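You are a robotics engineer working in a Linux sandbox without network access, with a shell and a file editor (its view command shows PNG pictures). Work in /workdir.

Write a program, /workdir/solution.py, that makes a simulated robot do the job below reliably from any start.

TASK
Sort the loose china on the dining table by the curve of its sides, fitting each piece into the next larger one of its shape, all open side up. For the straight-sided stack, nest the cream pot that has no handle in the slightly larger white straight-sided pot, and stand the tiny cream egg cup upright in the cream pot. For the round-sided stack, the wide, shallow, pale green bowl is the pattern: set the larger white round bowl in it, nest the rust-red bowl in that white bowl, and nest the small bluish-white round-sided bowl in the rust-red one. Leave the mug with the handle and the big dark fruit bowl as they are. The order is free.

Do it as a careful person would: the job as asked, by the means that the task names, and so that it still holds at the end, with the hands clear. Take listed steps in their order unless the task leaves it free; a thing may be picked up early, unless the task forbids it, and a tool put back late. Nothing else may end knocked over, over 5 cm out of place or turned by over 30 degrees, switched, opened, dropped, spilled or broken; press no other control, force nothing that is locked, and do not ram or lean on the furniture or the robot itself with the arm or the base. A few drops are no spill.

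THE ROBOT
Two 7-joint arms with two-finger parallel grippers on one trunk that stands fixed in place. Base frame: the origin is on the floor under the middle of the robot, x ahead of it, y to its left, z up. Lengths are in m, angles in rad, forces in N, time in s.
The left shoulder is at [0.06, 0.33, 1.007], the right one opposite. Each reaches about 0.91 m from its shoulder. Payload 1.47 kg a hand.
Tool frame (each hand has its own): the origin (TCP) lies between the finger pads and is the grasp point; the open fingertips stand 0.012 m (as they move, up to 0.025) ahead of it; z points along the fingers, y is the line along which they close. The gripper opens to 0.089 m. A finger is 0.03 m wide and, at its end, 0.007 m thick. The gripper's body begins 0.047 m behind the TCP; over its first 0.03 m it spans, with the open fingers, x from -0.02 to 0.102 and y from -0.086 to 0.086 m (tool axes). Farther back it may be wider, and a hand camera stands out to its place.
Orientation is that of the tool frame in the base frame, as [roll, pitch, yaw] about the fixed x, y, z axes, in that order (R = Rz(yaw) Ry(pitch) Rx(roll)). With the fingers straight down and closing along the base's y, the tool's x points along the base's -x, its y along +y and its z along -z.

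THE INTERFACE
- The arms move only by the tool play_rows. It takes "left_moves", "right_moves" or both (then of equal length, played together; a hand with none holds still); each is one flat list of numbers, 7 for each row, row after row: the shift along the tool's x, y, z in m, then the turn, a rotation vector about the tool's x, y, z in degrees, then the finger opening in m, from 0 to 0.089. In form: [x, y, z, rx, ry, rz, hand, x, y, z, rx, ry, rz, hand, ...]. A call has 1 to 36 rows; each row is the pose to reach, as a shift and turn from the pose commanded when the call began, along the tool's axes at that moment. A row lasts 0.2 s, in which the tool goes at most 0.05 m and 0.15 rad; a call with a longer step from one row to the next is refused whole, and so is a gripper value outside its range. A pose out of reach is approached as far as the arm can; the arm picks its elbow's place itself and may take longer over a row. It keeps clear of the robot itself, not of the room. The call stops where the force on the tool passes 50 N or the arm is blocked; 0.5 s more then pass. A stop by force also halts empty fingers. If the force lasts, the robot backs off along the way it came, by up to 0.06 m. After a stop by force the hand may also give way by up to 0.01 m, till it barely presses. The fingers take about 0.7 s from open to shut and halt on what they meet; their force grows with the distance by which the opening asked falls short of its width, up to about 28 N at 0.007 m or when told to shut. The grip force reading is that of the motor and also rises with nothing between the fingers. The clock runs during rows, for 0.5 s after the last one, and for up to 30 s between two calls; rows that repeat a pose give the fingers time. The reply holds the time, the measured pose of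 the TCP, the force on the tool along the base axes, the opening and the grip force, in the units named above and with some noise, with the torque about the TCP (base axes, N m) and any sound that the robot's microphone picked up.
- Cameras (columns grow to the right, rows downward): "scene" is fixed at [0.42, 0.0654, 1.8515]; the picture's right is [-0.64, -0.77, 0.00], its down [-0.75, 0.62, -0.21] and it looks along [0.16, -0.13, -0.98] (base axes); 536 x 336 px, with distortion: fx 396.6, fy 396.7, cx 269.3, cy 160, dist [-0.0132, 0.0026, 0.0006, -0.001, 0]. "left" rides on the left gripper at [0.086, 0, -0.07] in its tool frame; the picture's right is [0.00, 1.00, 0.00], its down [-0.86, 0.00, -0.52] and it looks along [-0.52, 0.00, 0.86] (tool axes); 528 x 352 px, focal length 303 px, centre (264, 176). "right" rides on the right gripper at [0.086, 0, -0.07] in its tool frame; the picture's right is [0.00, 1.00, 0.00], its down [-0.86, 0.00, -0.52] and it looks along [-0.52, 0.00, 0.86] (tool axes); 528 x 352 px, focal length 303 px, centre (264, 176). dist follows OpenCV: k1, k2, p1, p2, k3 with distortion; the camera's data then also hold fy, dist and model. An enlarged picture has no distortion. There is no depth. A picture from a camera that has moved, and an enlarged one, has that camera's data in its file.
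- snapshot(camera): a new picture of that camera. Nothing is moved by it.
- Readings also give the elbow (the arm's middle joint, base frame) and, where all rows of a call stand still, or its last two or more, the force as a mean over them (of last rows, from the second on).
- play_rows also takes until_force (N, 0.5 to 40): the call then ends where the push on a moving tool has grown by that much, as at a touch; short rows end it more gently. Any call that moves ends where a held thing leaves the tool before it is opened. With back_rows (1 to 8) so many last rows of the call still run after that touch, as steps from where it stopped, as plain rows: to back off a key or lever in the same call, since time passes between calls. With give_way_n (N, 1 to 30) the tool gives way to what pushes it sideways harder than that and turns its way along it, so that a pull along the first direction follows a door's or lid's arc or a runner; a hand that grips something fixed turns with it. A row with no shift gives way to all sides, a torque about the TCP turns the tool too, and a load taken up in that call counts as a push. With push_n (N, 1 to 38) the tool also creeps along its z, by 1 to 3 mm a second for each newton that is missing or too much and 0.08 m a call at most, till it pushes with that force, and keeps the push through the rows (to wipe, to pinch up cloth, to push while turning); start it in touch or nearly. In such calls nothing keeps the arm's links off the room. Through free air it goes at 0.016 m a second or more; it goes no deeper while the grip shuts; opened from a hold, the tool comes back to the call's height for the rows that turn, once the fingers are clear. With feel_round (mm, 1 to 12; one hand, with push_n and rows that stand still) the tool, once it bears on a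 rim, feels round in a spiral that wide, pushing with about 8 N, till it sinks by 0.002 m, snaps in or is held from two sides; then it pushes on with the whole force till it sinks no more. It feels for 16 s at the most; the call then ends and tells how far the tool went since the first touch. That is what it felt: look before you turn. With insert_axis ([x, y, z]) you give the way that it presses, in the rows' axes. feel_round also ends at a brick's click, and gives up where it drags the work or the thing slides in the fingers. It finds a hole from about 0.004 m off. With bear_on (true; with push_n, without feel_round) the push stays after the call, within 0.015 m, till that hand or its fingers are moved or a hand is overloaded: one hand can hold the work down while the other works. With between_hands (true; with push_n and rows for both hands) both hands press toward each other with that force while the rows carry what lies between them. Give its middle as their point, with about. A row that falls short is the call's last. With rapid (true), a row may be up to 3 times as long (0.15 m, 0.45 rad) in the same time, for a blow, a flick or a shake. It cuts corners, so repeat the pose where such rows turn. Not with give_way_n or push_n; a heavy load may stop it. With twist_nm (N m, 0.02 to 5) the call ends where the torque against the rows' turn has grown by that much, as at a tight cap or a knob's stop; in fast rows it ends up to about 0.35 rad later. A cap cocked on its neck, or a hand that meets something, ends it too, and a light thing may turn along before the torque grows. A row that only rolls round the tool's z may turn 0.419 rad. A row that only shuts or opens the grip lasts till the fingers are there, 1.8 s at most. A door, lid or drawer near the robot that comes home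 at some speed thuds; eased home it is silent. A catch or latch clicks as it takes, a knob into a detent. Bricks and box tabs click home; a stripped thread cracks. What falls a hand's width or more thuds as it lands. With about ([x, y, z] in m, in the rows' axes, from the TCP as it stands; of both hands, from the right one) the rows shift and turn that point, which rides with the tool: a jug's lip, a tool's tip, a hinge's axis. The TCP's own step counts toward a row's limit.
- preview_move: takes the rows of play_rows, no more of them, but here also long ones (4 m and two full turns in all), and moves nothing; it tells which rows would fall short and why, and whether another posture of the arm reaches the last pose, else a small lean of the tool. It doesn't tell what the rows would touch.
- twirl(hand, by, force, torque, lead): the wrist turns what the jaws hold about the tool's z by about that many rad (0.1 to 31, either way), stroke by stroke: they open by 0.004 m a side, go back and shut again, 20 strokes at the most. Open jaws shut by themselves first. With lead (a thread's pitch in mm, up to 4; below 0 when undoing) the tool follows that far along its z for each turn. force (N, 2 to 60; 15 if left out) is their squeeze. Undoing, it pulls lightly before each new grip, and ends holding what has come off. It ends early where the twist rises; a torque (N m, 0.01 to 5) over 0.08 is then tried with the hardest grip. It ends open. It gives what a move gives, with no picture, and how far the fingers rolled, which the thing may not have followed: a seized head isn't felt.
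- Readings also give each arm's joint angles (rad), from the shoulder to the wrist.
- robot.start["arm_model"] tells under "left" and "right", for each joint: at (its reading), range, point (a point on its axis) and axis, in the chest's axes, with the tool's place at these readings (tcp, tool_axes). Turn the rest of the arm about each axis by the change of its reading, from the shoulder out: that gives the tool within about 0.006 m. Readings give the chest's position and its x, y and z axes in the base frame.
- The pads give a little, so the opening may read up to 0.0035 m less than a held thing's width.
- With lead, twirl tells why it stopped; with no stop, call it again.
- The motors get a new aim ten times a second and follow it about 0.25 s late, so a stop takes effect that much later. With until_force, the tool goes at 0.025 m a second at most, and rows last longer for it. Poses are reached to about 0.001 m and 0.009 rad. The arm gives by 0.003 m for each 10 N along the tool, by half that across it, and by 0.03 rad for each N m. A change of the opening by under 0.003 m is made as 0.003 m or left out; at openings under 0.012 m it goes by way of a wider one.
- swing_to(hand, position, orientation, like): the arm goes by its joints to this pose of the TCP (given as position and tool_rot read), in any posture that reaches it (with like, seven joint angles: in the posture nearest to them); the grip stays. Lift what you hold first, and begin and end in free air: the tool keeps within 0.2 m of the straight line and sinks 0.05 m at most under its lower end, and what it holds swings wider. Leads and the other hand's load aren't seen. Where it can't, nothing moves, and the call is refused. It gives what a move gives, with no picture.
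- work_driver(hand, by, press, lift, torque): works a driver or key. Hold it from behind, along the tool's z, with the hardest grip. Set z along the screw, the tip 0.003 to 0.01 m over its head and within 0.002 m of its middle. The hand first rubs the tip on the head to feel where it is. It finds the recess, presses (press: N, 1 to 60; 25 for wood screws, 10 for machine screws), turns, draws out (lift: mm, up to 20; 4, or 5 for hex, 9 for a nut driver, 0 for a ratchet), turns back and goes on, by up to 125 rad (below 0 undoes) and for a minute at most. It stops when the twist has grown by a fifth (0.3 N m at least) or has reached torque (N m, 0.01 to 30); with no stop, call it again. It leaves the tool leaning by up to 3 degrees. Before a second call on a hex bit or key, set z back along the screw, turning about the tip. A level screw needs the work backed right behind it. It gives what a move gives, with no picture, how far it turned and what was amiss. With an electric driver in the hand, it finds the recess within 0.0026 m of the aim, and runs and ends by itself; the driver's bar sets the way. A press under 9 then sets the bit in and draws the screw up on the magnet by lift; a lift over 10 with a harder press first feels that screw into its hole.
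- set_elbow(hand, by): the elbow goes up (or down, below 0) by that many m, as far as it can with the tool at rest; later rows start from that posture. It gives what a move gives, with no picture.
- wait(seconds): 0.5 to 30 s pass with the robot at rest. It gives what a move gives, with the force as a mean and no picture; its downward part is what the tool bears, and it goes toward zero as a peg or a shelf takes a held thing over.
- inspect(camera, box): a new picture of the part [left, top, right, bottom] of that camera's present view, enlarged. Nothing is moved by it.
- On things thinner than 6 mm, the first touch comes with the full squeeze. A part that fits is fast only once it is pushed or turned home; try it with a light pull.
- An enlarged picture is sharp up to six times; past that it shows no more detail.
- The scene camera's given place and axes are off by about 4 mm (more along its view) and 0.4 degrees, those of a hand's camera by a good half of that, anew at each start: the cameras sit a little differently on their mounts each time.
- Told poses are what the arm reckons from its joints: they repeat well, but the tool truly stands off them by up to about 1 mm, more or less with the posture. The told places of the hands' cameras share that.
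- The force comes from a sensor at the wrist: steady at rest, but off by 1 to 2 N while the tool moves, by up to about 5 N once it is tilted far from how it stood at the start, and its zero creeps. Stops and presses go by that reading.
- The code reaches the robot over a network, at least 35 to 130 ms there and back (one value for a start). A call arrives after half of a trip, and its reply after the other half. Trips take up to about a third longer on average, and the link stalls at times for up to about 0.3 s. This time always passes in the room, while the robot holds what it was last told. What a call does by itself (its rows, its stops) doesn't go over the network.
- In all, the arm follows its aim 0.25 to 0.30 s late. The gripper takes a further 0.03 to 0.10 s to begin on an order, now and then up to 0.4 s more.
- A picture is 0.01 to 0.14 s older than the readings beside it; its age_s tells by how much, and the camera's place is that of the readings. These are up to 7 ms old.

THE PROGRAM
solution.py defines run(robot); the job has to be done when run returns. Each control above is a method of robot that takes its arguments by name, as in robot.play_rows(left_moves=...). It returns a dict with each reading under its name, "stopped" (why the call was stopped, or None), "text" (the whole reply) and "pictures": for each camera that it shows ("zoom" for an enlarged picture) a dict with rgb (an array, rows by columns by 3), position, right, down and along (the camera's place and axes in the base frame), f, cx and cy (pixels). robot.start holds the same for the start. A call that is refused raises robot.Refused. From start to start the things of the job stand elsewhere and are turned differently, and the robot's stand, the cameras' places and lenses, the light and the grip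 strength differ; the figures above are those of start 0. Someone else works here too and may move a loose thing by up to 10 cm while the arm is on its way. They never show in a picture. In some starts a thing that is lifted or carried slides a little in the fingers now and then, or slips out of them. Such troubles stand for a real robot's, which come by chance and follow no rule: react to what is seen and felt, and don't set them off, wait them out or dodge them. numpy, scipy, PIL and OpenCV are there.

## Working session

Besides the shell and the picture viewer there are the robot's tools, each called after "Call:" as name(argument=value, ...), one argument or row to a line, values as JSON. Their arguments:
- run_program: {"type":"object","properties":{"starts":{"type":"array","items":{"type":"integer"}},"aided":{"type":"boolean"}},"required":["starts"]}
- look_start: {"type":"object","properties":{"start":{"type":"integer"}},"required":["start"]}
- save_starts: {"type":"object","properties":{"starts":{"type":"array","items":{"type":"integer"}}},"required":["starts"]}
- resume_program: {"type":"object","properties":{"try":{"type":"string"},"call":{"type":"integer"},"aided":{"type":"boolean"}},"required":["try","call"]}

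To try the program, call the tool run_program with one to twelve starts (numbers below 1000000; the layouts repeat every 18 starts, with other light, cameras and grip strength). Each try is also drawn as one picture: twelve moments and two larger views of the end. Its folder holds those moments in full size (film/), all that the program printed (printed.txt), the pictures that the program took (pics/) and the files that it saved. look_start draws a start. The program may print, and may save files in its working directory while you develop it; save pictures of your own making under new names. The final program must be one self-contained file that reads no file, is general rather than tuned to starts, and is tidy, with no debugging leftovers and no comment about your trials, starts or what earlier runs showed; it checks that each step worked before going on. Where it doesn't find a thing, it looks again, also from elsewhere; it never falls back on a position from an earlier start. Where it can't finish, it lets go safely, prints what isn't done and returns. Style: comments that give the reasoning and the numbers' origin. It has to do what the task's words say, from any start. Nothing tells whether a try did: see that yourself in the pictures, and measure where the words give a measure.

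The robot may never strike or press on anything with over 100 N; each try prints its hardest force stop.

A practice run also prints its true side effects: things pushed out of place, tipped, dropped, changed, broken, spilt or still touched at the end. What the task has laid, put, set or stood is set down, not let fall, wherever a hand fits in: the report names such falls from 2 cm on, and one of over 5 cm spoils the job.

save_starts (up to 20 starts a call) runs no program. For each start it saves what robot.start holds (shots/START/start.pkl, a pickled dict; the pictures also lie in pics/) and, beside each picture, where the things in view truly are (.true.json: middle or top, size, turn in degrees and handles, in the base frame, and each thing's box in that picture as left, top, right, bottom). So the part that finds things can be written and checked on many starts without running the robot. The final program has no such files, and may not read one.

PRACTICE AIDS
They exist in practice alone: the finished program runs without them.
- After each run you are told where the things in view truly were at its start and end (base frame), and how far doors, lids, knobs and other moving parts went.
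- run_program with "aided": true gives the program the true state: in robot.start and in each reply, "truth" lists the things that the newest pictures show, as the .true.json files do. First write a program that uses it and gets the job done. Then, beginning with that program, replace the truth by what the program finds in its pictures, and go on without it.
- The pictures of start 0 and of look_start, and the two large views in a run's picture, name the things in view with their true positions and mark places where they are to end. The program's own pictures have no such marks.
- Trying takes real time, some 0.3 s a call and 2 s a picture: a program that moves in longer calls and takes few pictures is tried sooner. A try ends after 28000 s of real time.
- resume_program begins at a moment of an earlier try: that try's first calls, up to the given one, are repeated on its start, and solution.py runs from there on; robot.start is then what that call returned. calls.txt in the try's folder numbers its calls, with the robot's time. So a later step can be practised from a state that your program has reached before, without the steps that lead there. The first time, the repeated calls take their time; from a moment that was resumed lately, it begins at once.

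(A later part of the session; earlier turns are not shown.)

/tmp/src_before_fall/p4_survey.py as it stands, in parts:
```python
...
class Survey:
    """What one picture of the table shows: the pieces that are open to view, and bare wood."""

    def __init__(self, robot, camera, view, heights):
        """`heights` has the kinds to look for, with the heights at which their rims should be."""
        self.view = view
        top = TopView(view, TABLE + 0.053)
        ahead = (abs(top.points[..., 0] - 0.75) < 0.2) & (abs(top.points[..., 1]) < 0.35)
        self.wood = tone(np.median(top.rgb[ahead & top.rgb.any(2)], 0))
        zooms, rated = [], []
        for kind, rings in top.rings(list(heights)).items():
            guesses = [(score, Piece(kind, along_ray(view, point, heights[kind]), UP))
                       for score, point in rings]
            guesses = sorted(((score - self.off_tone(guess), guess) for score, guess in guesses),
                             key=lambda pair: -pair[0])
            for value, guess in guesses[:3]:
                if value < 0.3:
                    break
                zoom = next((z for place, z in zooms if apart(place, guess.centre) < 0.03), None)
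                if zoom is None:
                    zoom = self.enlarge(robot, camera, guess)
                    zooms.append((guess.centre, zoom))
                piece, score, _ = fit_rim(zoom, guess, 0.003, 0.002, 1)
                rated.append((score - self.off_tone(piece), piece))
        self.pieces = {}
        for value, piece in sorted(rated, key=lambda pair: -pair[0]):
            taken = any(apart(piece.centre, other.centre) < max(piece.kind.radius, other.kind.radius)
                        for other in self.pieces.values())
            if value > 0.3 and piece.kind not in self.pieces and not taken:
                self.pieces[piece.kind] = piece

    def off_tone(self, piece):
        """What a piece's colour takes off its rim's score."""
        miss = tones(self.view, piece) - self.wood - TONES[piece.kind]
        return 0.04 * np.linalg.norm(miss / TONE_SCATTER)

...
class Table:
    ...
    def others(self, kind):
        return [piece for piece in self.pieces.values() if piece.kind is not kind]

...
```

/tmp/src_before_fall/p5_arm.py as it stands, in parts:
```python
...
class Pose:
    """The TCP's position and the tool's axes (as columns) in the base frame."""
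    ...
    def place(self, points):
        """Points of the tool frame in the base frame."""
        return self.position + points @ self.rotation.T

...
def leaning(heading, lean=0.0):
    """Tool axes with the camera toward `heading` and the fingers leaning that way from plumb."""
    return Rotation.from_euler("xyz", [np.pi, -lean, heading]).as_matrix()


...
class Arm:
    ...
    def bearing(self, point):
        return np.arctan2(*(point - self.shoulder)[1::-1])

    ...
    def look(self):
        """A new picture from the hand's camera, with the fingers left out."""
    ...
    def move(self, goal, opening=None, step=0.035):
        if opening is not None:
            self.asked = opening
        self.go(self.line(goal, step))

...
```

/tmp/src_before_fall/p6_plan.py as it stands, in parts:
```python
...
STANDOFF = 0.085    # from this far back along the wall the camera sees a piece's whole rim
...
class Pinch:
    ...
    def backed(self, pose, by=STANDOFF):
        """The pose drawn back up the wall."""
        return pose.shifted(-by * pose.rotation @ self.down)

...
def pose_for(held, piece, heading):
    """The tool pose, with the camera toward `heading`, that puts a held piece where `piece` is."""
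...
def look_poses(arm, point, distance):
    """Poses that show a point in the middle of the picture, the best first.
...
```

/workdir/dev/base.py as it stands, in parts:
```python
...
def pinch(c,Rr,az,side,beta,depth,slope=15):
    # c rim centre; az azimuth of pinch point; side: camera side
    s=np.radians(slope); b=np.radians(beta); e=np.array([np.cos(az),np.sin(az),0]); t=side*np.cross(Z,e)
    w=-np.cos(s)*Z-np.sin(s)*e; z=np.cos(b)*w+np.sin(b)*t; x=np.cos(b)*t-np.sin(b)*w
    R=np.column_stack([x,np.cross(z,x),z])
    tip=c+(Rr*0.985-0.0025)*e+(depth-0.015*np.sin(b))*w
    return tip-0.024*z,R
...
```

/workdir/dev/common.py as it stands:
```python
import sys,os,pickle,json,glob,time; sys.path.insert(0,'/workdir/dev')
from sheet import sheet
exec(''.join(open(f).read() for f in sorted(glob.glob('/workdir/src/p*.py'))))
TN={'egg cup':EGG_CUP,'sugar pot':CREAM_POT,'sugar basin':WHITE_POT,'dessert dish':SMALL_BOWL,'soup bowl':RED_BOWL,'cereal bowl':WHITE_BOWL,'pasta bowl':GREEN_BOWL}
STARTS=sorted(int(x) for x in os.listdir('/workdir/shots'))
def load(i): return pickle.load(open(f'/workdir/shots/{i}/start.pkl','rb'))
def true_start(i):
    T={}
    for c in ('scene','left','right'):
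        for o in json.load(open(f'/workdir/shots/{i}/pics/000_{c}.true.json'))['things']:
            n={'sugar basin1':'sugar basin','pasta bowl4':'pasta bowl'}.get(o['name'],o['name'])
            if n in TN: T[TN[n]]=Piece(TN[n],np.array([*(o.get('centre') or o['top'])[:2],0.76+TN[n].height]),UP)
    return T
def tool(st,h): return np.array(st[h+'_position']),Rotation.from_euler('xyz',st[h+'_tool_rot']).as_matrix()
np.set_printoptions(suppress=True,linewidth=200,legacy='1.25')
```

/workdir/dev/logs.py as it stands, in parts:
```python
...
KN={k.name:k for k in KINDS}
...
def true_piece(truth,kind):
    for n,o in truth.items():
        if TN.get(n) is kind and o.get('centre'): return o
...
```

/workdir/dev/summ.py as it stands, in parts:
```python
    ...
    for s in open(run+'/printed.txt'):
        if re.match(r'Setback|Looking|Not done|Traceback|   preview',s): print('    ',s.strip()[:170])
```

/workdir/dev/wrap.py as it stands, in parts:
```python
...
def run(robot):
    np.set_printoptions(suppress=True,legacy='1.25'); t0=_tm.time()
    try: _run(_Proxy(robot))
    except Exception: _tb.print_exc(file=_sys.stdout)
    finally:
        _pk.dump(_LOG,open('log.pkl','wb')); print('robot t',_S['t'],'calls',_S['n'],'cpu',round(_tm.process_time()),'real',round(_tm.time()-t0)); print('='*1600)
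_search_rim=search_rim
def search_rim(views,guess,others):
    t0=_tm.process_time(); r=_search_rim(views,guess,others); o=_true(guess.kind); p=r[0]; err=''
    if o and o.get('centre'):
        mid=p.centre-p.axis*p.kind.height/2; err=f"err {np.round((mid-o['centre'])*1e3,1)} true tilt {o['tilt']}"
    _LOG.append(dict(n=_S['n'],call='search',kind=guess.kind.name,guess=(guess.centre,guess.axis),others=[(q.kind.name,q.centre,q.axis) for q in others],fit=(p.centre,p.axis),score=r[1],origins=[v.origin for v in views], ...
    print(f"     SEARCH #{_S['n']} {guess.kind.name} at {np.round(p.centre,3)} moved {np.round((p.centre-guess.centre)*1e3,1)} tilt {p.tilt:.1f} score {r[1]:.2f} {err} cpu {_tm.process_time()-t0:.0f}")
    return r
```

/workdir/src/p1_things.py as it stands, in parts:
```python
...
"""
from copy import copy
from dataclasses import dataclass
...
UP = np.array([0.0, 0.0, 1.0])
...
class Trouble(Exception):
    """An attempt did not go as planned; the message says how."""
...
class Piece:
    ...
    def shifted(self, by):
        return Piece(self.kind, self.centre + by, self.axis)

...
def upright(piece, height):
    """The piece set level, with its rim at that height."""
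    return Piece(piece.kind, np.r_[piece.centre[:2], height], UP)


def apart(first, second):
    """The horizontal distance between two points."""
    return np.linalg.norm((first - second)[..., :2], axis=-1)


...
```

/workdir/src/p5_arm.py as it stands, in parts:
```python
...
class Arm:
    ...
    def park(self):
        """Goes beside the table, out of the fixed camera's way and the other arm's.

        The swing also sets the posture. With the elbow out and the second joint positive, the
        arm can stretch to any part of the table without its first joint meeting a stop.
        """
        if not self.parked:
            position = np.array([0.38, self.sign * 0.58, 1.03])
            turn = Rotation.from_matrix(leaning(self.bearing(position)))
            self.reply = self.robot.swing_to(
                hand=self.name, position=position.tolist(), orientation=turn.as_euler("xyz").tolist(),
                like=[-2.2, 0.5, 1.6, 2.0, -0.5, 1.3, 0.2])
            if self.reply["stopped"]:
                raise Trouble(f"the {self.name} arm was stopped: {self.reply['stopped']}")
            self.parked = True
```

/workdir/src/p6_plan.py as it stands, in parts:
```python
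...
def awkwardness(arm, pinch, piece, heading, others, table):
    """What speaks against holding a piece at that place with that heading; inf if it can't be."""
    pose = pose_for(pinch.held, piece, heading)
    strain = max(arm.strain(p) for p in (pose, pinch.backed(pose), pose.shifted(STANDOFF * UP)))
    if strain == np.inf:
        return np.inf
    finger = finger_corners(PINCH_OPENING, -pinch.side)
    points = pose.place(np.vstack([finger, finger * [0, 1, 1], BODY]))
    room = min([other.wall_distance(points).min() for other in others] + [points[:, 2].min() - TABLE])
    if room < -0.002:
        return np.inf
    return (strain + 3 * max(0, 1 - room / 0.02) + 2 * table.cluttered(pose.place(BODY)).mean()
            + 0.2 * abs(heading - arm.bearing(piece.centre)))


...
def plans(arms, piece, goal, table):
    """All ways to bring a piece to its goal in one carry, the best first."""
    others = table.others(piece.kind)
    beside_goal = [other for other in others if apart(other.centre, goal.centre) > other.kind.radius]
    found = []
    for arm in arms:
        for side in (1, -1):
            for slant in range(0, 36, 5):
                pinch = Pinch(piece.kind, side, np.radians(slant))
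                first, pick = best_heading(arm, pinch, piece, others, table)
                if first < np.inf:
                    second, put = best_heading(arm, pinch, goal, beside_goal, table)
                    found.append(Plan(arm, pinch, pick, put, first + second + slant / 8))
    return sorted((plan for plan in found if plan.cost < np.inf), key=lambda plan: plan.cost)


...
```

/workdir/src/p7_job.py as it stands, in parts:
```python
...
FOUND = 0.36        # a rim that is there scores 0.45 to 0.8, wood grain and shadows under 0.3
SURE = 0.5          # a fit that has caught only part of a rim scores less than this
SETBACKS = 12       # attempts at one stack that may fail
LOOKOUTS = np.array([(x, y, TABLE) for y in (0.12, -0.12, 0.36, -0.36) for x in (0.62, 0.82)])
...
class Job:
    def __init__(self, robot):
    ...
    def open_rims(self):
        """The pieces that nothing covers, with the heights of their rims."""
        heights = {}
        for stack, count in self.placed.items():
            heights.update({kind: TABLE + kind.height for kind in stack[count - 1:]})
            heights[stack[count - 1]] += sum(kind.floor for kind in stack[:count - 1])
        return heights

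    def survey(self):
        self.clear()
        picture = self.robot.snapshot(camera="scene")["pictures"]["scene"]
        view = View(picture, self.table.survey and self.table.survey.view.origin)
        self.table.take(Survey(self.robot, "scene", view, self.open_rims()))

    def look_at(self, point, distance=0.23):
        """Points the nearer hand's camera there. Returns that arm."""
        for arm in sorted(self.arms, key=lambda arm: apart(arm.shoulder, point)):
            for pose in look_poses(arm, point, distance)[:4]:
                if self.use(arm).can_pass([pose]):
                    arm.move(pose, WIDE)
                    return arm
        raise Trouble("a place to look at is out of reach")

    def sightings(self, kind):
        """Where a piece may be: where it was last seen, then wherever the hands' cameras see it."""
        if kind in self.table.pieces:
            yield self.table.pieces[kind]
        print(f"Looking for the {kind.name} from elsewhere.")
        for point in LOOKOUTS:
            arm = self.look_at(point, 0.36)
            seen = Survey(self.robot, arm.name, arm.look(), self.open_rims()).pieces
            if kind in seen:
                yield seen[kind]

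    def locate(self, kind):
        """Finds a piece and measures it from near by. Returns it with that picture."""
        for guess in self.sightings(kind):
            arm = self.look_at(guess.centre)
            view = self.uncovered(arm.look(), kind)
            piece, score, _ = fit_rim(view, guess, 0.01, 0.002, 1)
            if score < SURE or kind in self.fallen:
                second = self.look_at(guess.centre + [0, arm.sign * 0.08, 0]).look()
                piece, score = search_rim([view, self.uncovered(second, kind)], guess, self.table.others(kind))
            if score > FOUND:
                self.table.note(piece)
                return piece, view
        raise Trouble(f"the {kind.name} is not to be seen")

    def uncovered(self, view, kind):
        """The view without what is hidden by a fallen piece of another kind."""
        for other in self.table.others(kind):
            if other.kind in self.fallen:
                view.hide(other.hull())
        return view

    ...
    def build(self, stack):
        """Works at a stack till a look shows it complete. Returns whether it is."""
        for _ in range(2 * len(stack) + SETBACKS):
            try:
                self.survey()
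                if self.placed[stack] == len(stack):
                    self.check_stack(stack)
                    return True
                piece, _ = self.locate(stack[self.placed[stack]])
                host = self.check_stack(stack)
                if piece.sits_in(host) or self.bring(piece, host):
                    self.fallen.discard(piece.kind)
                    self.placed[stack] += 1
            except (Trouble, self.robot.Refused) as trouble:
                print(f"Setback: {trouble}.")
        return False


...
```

```bash
cd /workdir/dev && cat > t_loc.py <<'EOF'
from logs import *
import collections
G=collections.defaultdict(list); B=collections.defaultdict(list)
for run in sorted(glob.glob('/workdir/runs/01[3-9]*')):
    if not os.path.exists(run+'/log.pkl'): continue
    for l in pickle.load(open(run+'/log.pkl','rb')):
        if l['call']!='fit' or l['origin'][2]>1.5 or l['n']>1000: continue
        k=KN[l['kind']]; o=true_piece(l['truth'],k)
        if not o: continue
        c,a=l['fit']; e=np.linalg.norm(c-a*k.height/2-o['centre'])
        (G if e<0.006 else B)[tuple(l['spread']),k.name[:7]].append(round(float(l['score']),2))
for key in sorted(G):
    if key[0] in ((0.01,0.002,1),(0.004,0.003,3),(0.005,0.002,1.0),(0.002,0.001,0.5),(0.004,0.002,1.0),(0.002,0.002,1.0)): print(key,len(G[key]),sorted(G[key])[:4],'| false',sorted(B[key])[::-1][:6])
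EOF
python3 t_loc.py
```

```text
((0.002, 0.001, 0.5), 'cream p') 12 [0.68, 0.72, 0.73, 0.74] | false []
((0.002, 0.001, 0.5), 'pale gr') 14 [0.4, 0.4, 0.42, 0.44] | false []
((0.002, 0.001, 0.5), 'rust-re') 10 [0.52, 0.57, 0.58, 0.59] | false [0.85, 0.82, 0.8, 0.8, 0.8, 0.79]
((0.002, 0.001, 0.5), 'white b') 12 [0.62, 0.69, 0.69, 0.71] | false []
((0.002, 0.001, 0.5), 'white p') 13 [0.57, 0.57, 0.64, 0.65] | false []
((0.002, 0.002, 1.0), 'cream p') 18 [0.52, 0.55, 0.55, 0.56] | false [0.76, 0.44, 0.37, 0.09, 0.08]
((0.002, 0.002, 1.0), 'egg cup') 13 [0.49, 0.51, 0.54, 0.56] | false [0.23, 0.2]
((0.002, 0.002, 1.0), 'rust-re') 15 [0.53, 0.55, 0.56, 0.56] | false []
((0.002, 0.002, 1.0), 'small b') 33 [0.57, 0.59, 0.61, 0.62] | false [0.08]
((0.002, 0.002, 1.0), 'white b') 17 [0.59, 0.6, 0.62, 0.62] | false [0.09]
((0.004, 0.002, 1.0), 'cream p') 13 [0.62, 0.63, 0.63, 0.63] | false [0.5, 0.36, 0.34, 0.28, 0.23, 0.21]
((0.004, 0.002, 1.0), 'egg cup') 7 [0.64, 0.64, 0.66, 0.66] | false [0.33, 0.25, 0.23, 0.19, 0.18]
((0.004, 0.002, 1.0), 'pale gr') 6 [0.4, 0.41, 0.43, 0.44] | false []
((0.004, 0.002, 1.0), 'rust-re') 8 [0.49, 0.49, 0.55, 0.55] | false []
((0.004, 0.002, 1.0), 'small b') 19 [0.62, 0.64, 0.65, 0.65] | false []
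((0.004, 0.002, 1.0), 'white b') 12 [0.62, 0.62, 0.68, 0.68] | false []
((0.004, 0.003, 3), 'cream p') 63 [0.73, 0.73, 0.73, 0.73] | false [0.77]
((0.004, 0.003, 3), 'egg cup') 24 [0.77, 0.77, 0.78, 0.78] | false []
((0.004, 0.003, 3), 'rust-re') 36 [0.5, 0.53, 0.53, 0.57] | false [0.71, 0.69, 0.64, 0.17]
((0.004, 0.003, 3), 'small b') 24 [0.65, 0.7, 0.77, 0.78] | false []
((0.004, 0.003, 3), 'white b') 53 [0.64, 0.69, 0.69, 0.69] | false []
((0.005, 0.002, 1.0), 'pale gr') 52 [0.46, 0.51, 0.52, 0.53] | false []
((0.005, 0.002, 1.0), 'white p') 100 [0.61, 0.65, 0.65, 0.66] | false []
((0.01, 0.002, 1.0), 'cream p') 74 [0.6, 0.61, 0.62, 0.64] | false [0.52, 0.49, 0.48, 0.46, 0.45, 0.43]
((0.01, 0.002, 1), 'egg cup') 19 [0.64, 0.65, 0.66, 0.66] | false [0.73, 0.68, 0.68, 0.66, 0.65, 0.63]
((0.01, 0.002, 1.0), 'pale gr') 20 [0.58, 0.59, 0.61, 0.62] | false []
((0.01, 0.002, 1.0), 'rust-re') 36 [0.55, 0.57, 0.59, 0.6] | false [0.74, 0.73, 0.73, 0.72, 0.71, 0.71]
((0.01, 0.002, 1), 'small b') 25 [0.63, 0.66, 0.66, 0.68] | false [0.51, 0.35, 0.34]
((0.01, 0.002, 1.0), 'white b') 30 [0.64, 0.67, 0.69, 0.69] | false [0.48, 0.26]
((0.01, 0.002, 1.0), 'white p') 56 [0.6, 0.61, 0.64, 0.64] | false []
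```

```bash
cd /workdir && awk '/SEARCH #507/{f=1} f{print; n++} n>26{exit}' runs/016_start14/printed.txt | grep -v SURVEY | cut -c1-200; echo; awk '/Setback: the rust-red bowl slides/{f=1} {a[NR]=$0} f{for(i=NR-14;i<=NR;i++)print a[i]; exit}' runs/016_start16/printed.txt | cut -c1-220
```

```text
     SEARCH #507 small bluish-white bowl at [ 0.684 -0.029  0.813] moved [-4.1 -7.3  6.9] tilt 35.6 score 0.69 err [-1.3 -0.5  1.1] true tilt 35 cpu 6
   #508 t678.1 swing r 0r p[0.3798, -0.5802, 1.03] F[-0.2, -0.4, -0.7] q[-2.3, 0.9, 2.1, 2.1, -0.8, 1.6, 0.7] op 0.0889 0.1 
   #510 t682.4 play_ l 18r p[0.7439, 0.079, 0.9584] F[-0.1, 0.4, -0.7] q[-0.4, 1.0, 1.3, 1.4, -1.2, 1.0, -0.2] op 0.0889 0.0 
     fit #511 rust-red bowl at [0.807 0.061 0.838] moved [-3.2 -3.3  2.1] tilt 1.7 score 0.80 seen 1.00 err [-0.9 -2.8  2.1] true tilt 0
     fit #511 pale green bowl at [0.811 0.06  0.806] moved [ 3.5 -1.1 -0.6] tilt 0.1 score 0.62 seen 0.85 err [-0.3 -1.9 -0.1] true tilt 0
     fit #511 white bowl at [0.812 0.064 0.825] moved [0.9 4.2 1.6] tilt 0.9 score 0.71 seen 1.00 err [ 3.  -0.7  1.6] true tilt 0
     fit #511 rust-red bowl at [0.807 0.061 0.837] moved [-4.6 -3.1  2.4] tilt 2.4 score 0.80 seen 1.00 err [-0.7 -2.7  2. ] true tilt 0
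   preview left hand would fall short: row 7, 8 (row 7: the arm is stretched; short by 0.012 m and 0.122 rad; another posture of the arm reaches the last pose)
   preview left hand would fall short: row 7, 8 (row 7: the arm is stretched; short by 0.011 m and 0.122 rad; another posture of the arm reaches the last pose)
The left arm sets the small bluish-white bowl in the rust-red bowl.
  PLAN left side 1 slant 10 pick -40 put 50 cost 2.2
   #515 t685.4 play_ l 4r p[0.6763, -0.0024, 0.9324] F[0.1, 0.7, -0.4] q[-0.2, 0.9, 1.2, 1.5, -1.3, 1.1, 0.3] op 0.0235 0.0 | [0.697, -0.022, 0.793] tilt 35 z [0.731, 0.855] 
     fit #516 small bluish-white bowl at [ 0.685 -0.029  0.814] moved [ 0.7 -0.8  0.8] tilt 35.2 score 0.73 seen 0.88 err [-0.6 -1.4  1.8] true tilt 35
   #517 t686.8 play_ l 2r p[0.6956, 0.0005, 0.8804] F[0.1, 0.6, -0.4] q[-0.2, 1.0, 1.1, 1.4, -1.4, 1.0, 0.3] op 0.0235 0.1 | [0.697, -0.022, 0.793] tilt 35 z [0.731, 0.855] 
     fit #518 small bluish-white bowl at [ 0.685 -0.029  0.813] moved [ 0.2  0.4 -0.4] tilt 35.1 score 0.70 seen 0.83 err [-0.4 -1.   1.4] true tilt 35
   #519 t687.9 play_ l 1r p[0.6995, 0.002, 0.8736] F[0.2, 0.3, -0.6] q[-0.2, 1.0, 1.1, 1.4, -1.4, 1.0, 0.3] op 0.0235 0.0 | [0.697, -0.022, 0.793] tilt 35 z [0.731, 0.855] 
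   #520 t689.7 play_ l 6r p[0.7069, 0.0048, 0.8514] F[0.0, 0.4, -0.2] q[-0.2, 1.1, 1.1, 1.4, -1.4, 1.0, 0.3] op 0.0235 0.1 | [0.697, -0.022, 0.793] tilt 35 z [0.731, 0.855] 
   #521 t690.7 play_ l 1r p[0.7065, 0.005, 0.8518] F[-1.6, -0.7, 0.0] q[-0.2, 1.1, 1.1, 1.4, -1.4, 1.0, 0.3] op 0.0077 28.2 | [0.697, -0.021, 0.793] tilt 36 z [0.73, 0.856] 
   #522 t691.9 play_ l 2r p[0.7074, 0.005, 0.8694] F[0.0, 0.8, -1.9] q[-0.2, 1.0, 1.1, 1.4, -1.4, 1.0, 0.3] op 0.0073 28.1 | [0.698, -0.021, 0.81] tilt 37 z [0.746, 0.874] 
     fit #523 small bluish-white bowl at [ 0.686 -0.028  0.829] moved [-0.1  1.2 -1.8] tilt 36.5 score 0.62 seen 0.76 err [-0.  -0.5  0.4] true tilt 37
   #524 t694.4 play_ l 8r p[0.7071, 0.0056, 0.9429] F[0.0, 0.3, -2.0] q[-0.2, 1.0, 1.2, 1.4, -1.3, 1.1, 0.2] op 0.0073 28.0 | [0.698, -0.02, 0.883] tilt 37 z [0.82, 0.947] 
   #525 t696.1 play_ l 23r p[0.7236, 0.007, 0.9236] F[0.4, 0.3, -1.7] q[0.2, 1.3, 1.2, 0.5, -0.9, 1.5, -0.3] op 0.0073 27.8 | [0.689, -0.025, 0.878] tilt 11 z [0.841, 0.916] 
Setback: the left arm falls short of its aim.
   #526 t701.3 play_ l 24r p[0.7232, 0.0067, 0.8417] F[-1.3, -0.5, -0.9] q[-0.0, 1.3, 1.2, 0.8, -1.0, 1.3, -0.2] op 0.0073 27.7 | [0.688, -0.026, 0.797] tilt 11 z [0.759, 0.834] stopped in row 23 (lef
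   #527 t702.5 play_ l 1r p[0.7241, 0.0074, 0.8412] F[-0.2, 0.7, 0.0] q[-0.0, 1.3, 1.2, 0.8, -1.0, 1.3, -0.2] op 0.0235 0.0 | [0.689, -0.025, 0.789] tilt 17 z [0.745, 0.834] 
   #528 t704.5 play_ l 7r p[0.7238, 0.0065, 0.9202] F[0.0, 0.4, -0.2] q[0.1, 1.3, 1.2, 0.5, -0.9, 1.5, -0.3] op 0.0235 0.0 | [0.689, -0.025, 0.789] tilt 17 z [0.745, 0.834] 
   #529 t708.1 swing l 0r p[0.38, 0.5808, 1.0302] F[-0.4, 0.5, -0.2] q[-2.3, 0.8, 2.1, 2.1, -0.7, 1.5, 0.6] op 0.0235 0.0 | [0.689, -0.025, 0.789] tilt 17 z [0.745, 0.834] 

   #1077 t1412.3 play_ l 2r p[0.5934, 0.1341, 0.861] F[-0.7, 0.5, 0.2] q[-0.4, 0.8, 1.1, 1.7, -1.0, 1.4, 0.8] op 0.0237 0.0 | [0.61, 0.21, 0.791] tilt 0 z [0.76, 0.821] 
     fit #1078 rust-red bowl at [0.61  0.21  0.821] moved [-0.2 -0.4 -0. ] tilt 0.6 score 0.65 seen 0.86 err [ 0.6 -0.1 -0.4] true tilt 0
   #1079 t1413.4 play_ l 1r p[0.5948, 0.1365, 0.8547] F[-0.7, 0.3, -0.2] q[-0.4, 0.8, 1.1, 1.7, -1.0, 1.4, 0.8] op 0.0237 0.1 | [0.61, 0.21, 0.791] tilt 0 z [0.76, 0.821] 
   #1080 t1415.4 play_ l 7r p[0.595, 0.1434, 0.8282] F[-0.5, 0.3, 0.1] q[-0.4, 0.9, 1.1, 1.7, -1.0, 1.3, 0.8] op 0.0237 0.1 | [0.61, 0.21, 0.791] tilt 0 z [0.76, 0.821] 
   #1081 t1416.7 play_ l 1r p[0.5949, 0.1437, 0.8282] F[0.0, 0.6, 0.3] q[-0.4, 0.9, 1.1, 1.7, -1.0, 1.3, 0.8] op 0.0045 26.7 | [0.61, 0.21, 0.791] tilt 0 z [0.76, 0.821] 
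   #1082 t1417.7 play_ l 2r p[0.5947, 0.143, 0.8469] F[-0.6, -0.5, -0.4] q[-0.4, 0.8, 1.1, 1.7, -1.0, 1.3, 0.8] op 0.0051 7.9 | [0.608, 0.207, 0.795] tilt 8 z [0.753, 0.837] 
     fit #1083 rust-red bowl at [0.613 0.211 0.839] moved [ 3.1  1.8 -0.6] tilt 3.8 score 0.28 seen 0.51 err [ 3.1  4.9 13.5] true tilt 8
     fit #1083 rust-red bowl at [0.609 0.21  0.825] moved [-1.   1.  -1.9] tilt 8.2 score 0.63 seen 0.75 err [-0.6 -1.9 -0.4] true tilt 8
   #1084 t1419.5 play_ l 3r p[0.596, 0.1401, 0.8553] F[-1.1, -0.6, -0.1] q[-0.3, 0.8, 1.1, 1.6, -1.1, 1.5, 0.8] op 0.0048 22.6 | [0.611, 0.207, 0.796] tilt 10 z [0.751, 0.841] 
   #1085 t1420.4 play_ l 1r p[0.5956, 0.1418, 0.8538] F[-0.9, -0.3, 0.0] q[-0.3, 0.8, 1.1, 1.6, -1.1, 1.4, 0.8] op 0.0048 26.0 | [0.611, 0.209, 0.795] tilt 9 z [0.752, 0.838] 
   #1086 t1422.2 play_ l 7r p[0.5952, 0.1395, 0.8386] F[-0.5, -0.2, 0.4] q[-0.3, 0.8, 1.0, 1.6, -1.1, 1.4, 0.8] op 0.0038 26.2 | [0.611, 0.213, 0.791] tilt 1 z [0.759, 0.824] stopped in row 6 (left hand): the force on th
   #1087 t1423.3 play_ l 1r p[0.5954, 0.14, 0.8387] F[-0.6, 0.4, -0.3] q[-0.3, 0.8, 1.0, 1.6, -1.1, 1.4, 0.8] op 0.0128 0.1 | [0.611, 0.213, 0.791] tilt 0 z [0.76, 0.821] 
   #1088 t1425.5 play_ l 8r p[0.5871, 0.1074, 0.916] F[-0.4, 0.6, -0.2] q[-0.2, 0.8, 1.1, 1.5, -1.0, 1.6, 0.8] op 0.0128 0.2 | [0.611, 0.213, 0.791] tilt 0 z [0.76, 0.821] 
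     fit #1089 rust-red bowl at [0.612 0.213 0.822] moved [1.6 2.7 0.5] tilt 1.2 score 0.62 seen 0.92 err [ 1.4 -0.6  0.2] true tilt 0
Setback: the rust-red bowl slides in the fingers.
```

```bash
cd /workdir && python3 - <<'EOF'
def sub(path, old, new):
    s=open(path).read(); assert s.count(old)==1,(path,old,s.count(old)); open(path,'w').write(s.replace(old,new))
P='src/p6_plan.py'
sub(P,'''    strain = max(arm.strain(p) for p in (pose, pinch.backed(pose), pose.shifted(STANDOFF * UP)))
''','''    lifted = pose_for(pinch.held, upright(piece, piece.centre[2] + STANDOFF), heading)
    strain = max(arm.strain(p) for p in (pose, pinch.backed(pose), lifted))
''')
sub(P,'for slant in range(0, 36, 5):','for slant in range(0, 36 if piece.stands else 56, 5):')
P='src/p4_survey.py'
sub(P,'''    def __init__(self, robot, camera, view, heights):
        """`heights` has the kinds to look for, with the heights at which their rims should be."""
''','''    def __init__(self, robot, camera, view, heights, known):
        """`heights` has the kinds to look for, with the heights at which their rims should be.

        A piece that is `known` is sought only as far round as it can have been moved or fallen.
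        """
''')
sub(P,'''            guesses = sorted(((score - self.off_tone(guess), guess) for score, guess in guesses),
                             key=lambda pair: -pair[0])
''','''            guesses = sorted(((score - self.off_tone(guess), guess) for score, guess in guesses
                              if apart(guess.centre, known.get(kind, guess).centre) < 0.18),
                             key=lambda pair: -pair[0])
''')
P='src/p7_job.py'
sub(P,'Survey(self.robot, "scene", view, self.open_rims())','Survey(self.robot, "scene", view, self.open_rims(), self.table.pieces)')
sub(P,'arm.look(), self.open_rims()).pieces','arm.look(), self.open_rims(), {}).pieces')
sub(P,'''    def look_at(self, point, distance=0.23):
        """Points the nearer hand's camera there. Returns that arm."""
        for arm in sorted(self.arms, key=lambda arm: apart(arm.shoulder, point)):
            for pose in look_poses(arm, point, distance)[:4]:
''','''    def look_at(self, point, distance=0.23, unlike=None):
        """Points the nearer hand's camera there, from another side than a view. Returns that arm."""
        for arm in sorted(self.arms, key=lambda arm: apart(arm.shoulder, point)):
            poses = [pose for pose in look_poses(arm, point, distance)
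                     if unlike is None or apart(pose.place(arm.mount), unlike.origin) > 0.09]
            for pose in poses[:4]:
''')
sub(P,'''            arm = self.look_at(guess.centre)
            view = self.uncovered(arm.look(), kind)
''','''            view = self.uncovered(self.look_at(guess.centre).look(), kind)
''')
sub(P,'''                second = self.look_at(guess.centre + [0, arm.sign * 0.08, 0]).look()
                piece, score = search_rim([view, self.uncovered(second, kind)], guess, self.table.others(kind))
            if score > FOUND:
''','''                second = self.uncovered(self.look_at(guess.centre, unlike=view).look(), kind)
                piece, score = search_rim([view, second], guess, self.table.others(kind))
            if score > SURE:
''')
sub(P,'''        for _ in range(2 * len(stack) + SETBACKS):
            try:
''','''        rounds = Counter()
        while rounds[self.placed[stack]] < ROUNDS:
            rounds[self.placed[stack]] += 1
            try:
''')
sub(P,'SETBACKS = 12       # attempts at one stack that may fail','ROUNDS = 8          # attempts at one piece; going by way of the other arm takes two')
sub('src/p1_things.py','from copy import copy','from collections import Counter\nfrom copy import copy')
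P='src/p5_arm.py'
s=open(P).read(); a=s.index('        if not self.parked:\n            position')
s=s[:a]+'''        if self.parked:
            return
        position = np.array([0.38, self.sign * 0.58, 1.03])
        rotation = leaning(self.bearing(position))
        try:
            self.reply = self.robot.swing_to(
                hand=self.name, position=position.tolist(),
                orientation=Rotation.from_matrix(rotation).as_euler("xyz").tolist(),
                like=[-2.2, 0.5, 1.6, 2.0, -0.5, 1.3, 0.2])
        except self.robot.Refused:      # the swing would stray too far; rows keep the posture
            self.move(Pose(position, rotation))
        if self.reply["stopped"]:
            raise Trouble(f"the {self.name} arm was {self.reply['stopped']}")
        self.parked = True
'''
open(P,'w').write(s)
EOF
cat >> dev/wrap.py <<'EOF'
_call_limit=1100
_survey=Job.survey
def _survey2(self):
    if _S['n']>_call_limit or _S['t']>1000: raise RuntimeError('dev limit')
    return _survey(self)
Job.survey=_survey2
EOF
sed -i "s/print('='\*1600)/print('='*300)/" dev/wrap.py; sed -i "s/r'Setback|Looking|Not done|Traceback|   preview'/r'Setback|Looking|Not done|Traceback|     SEARCH|  DROP '/" dev/summ.py; ./build.sh dev
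```

```text
1252 solution.py
```

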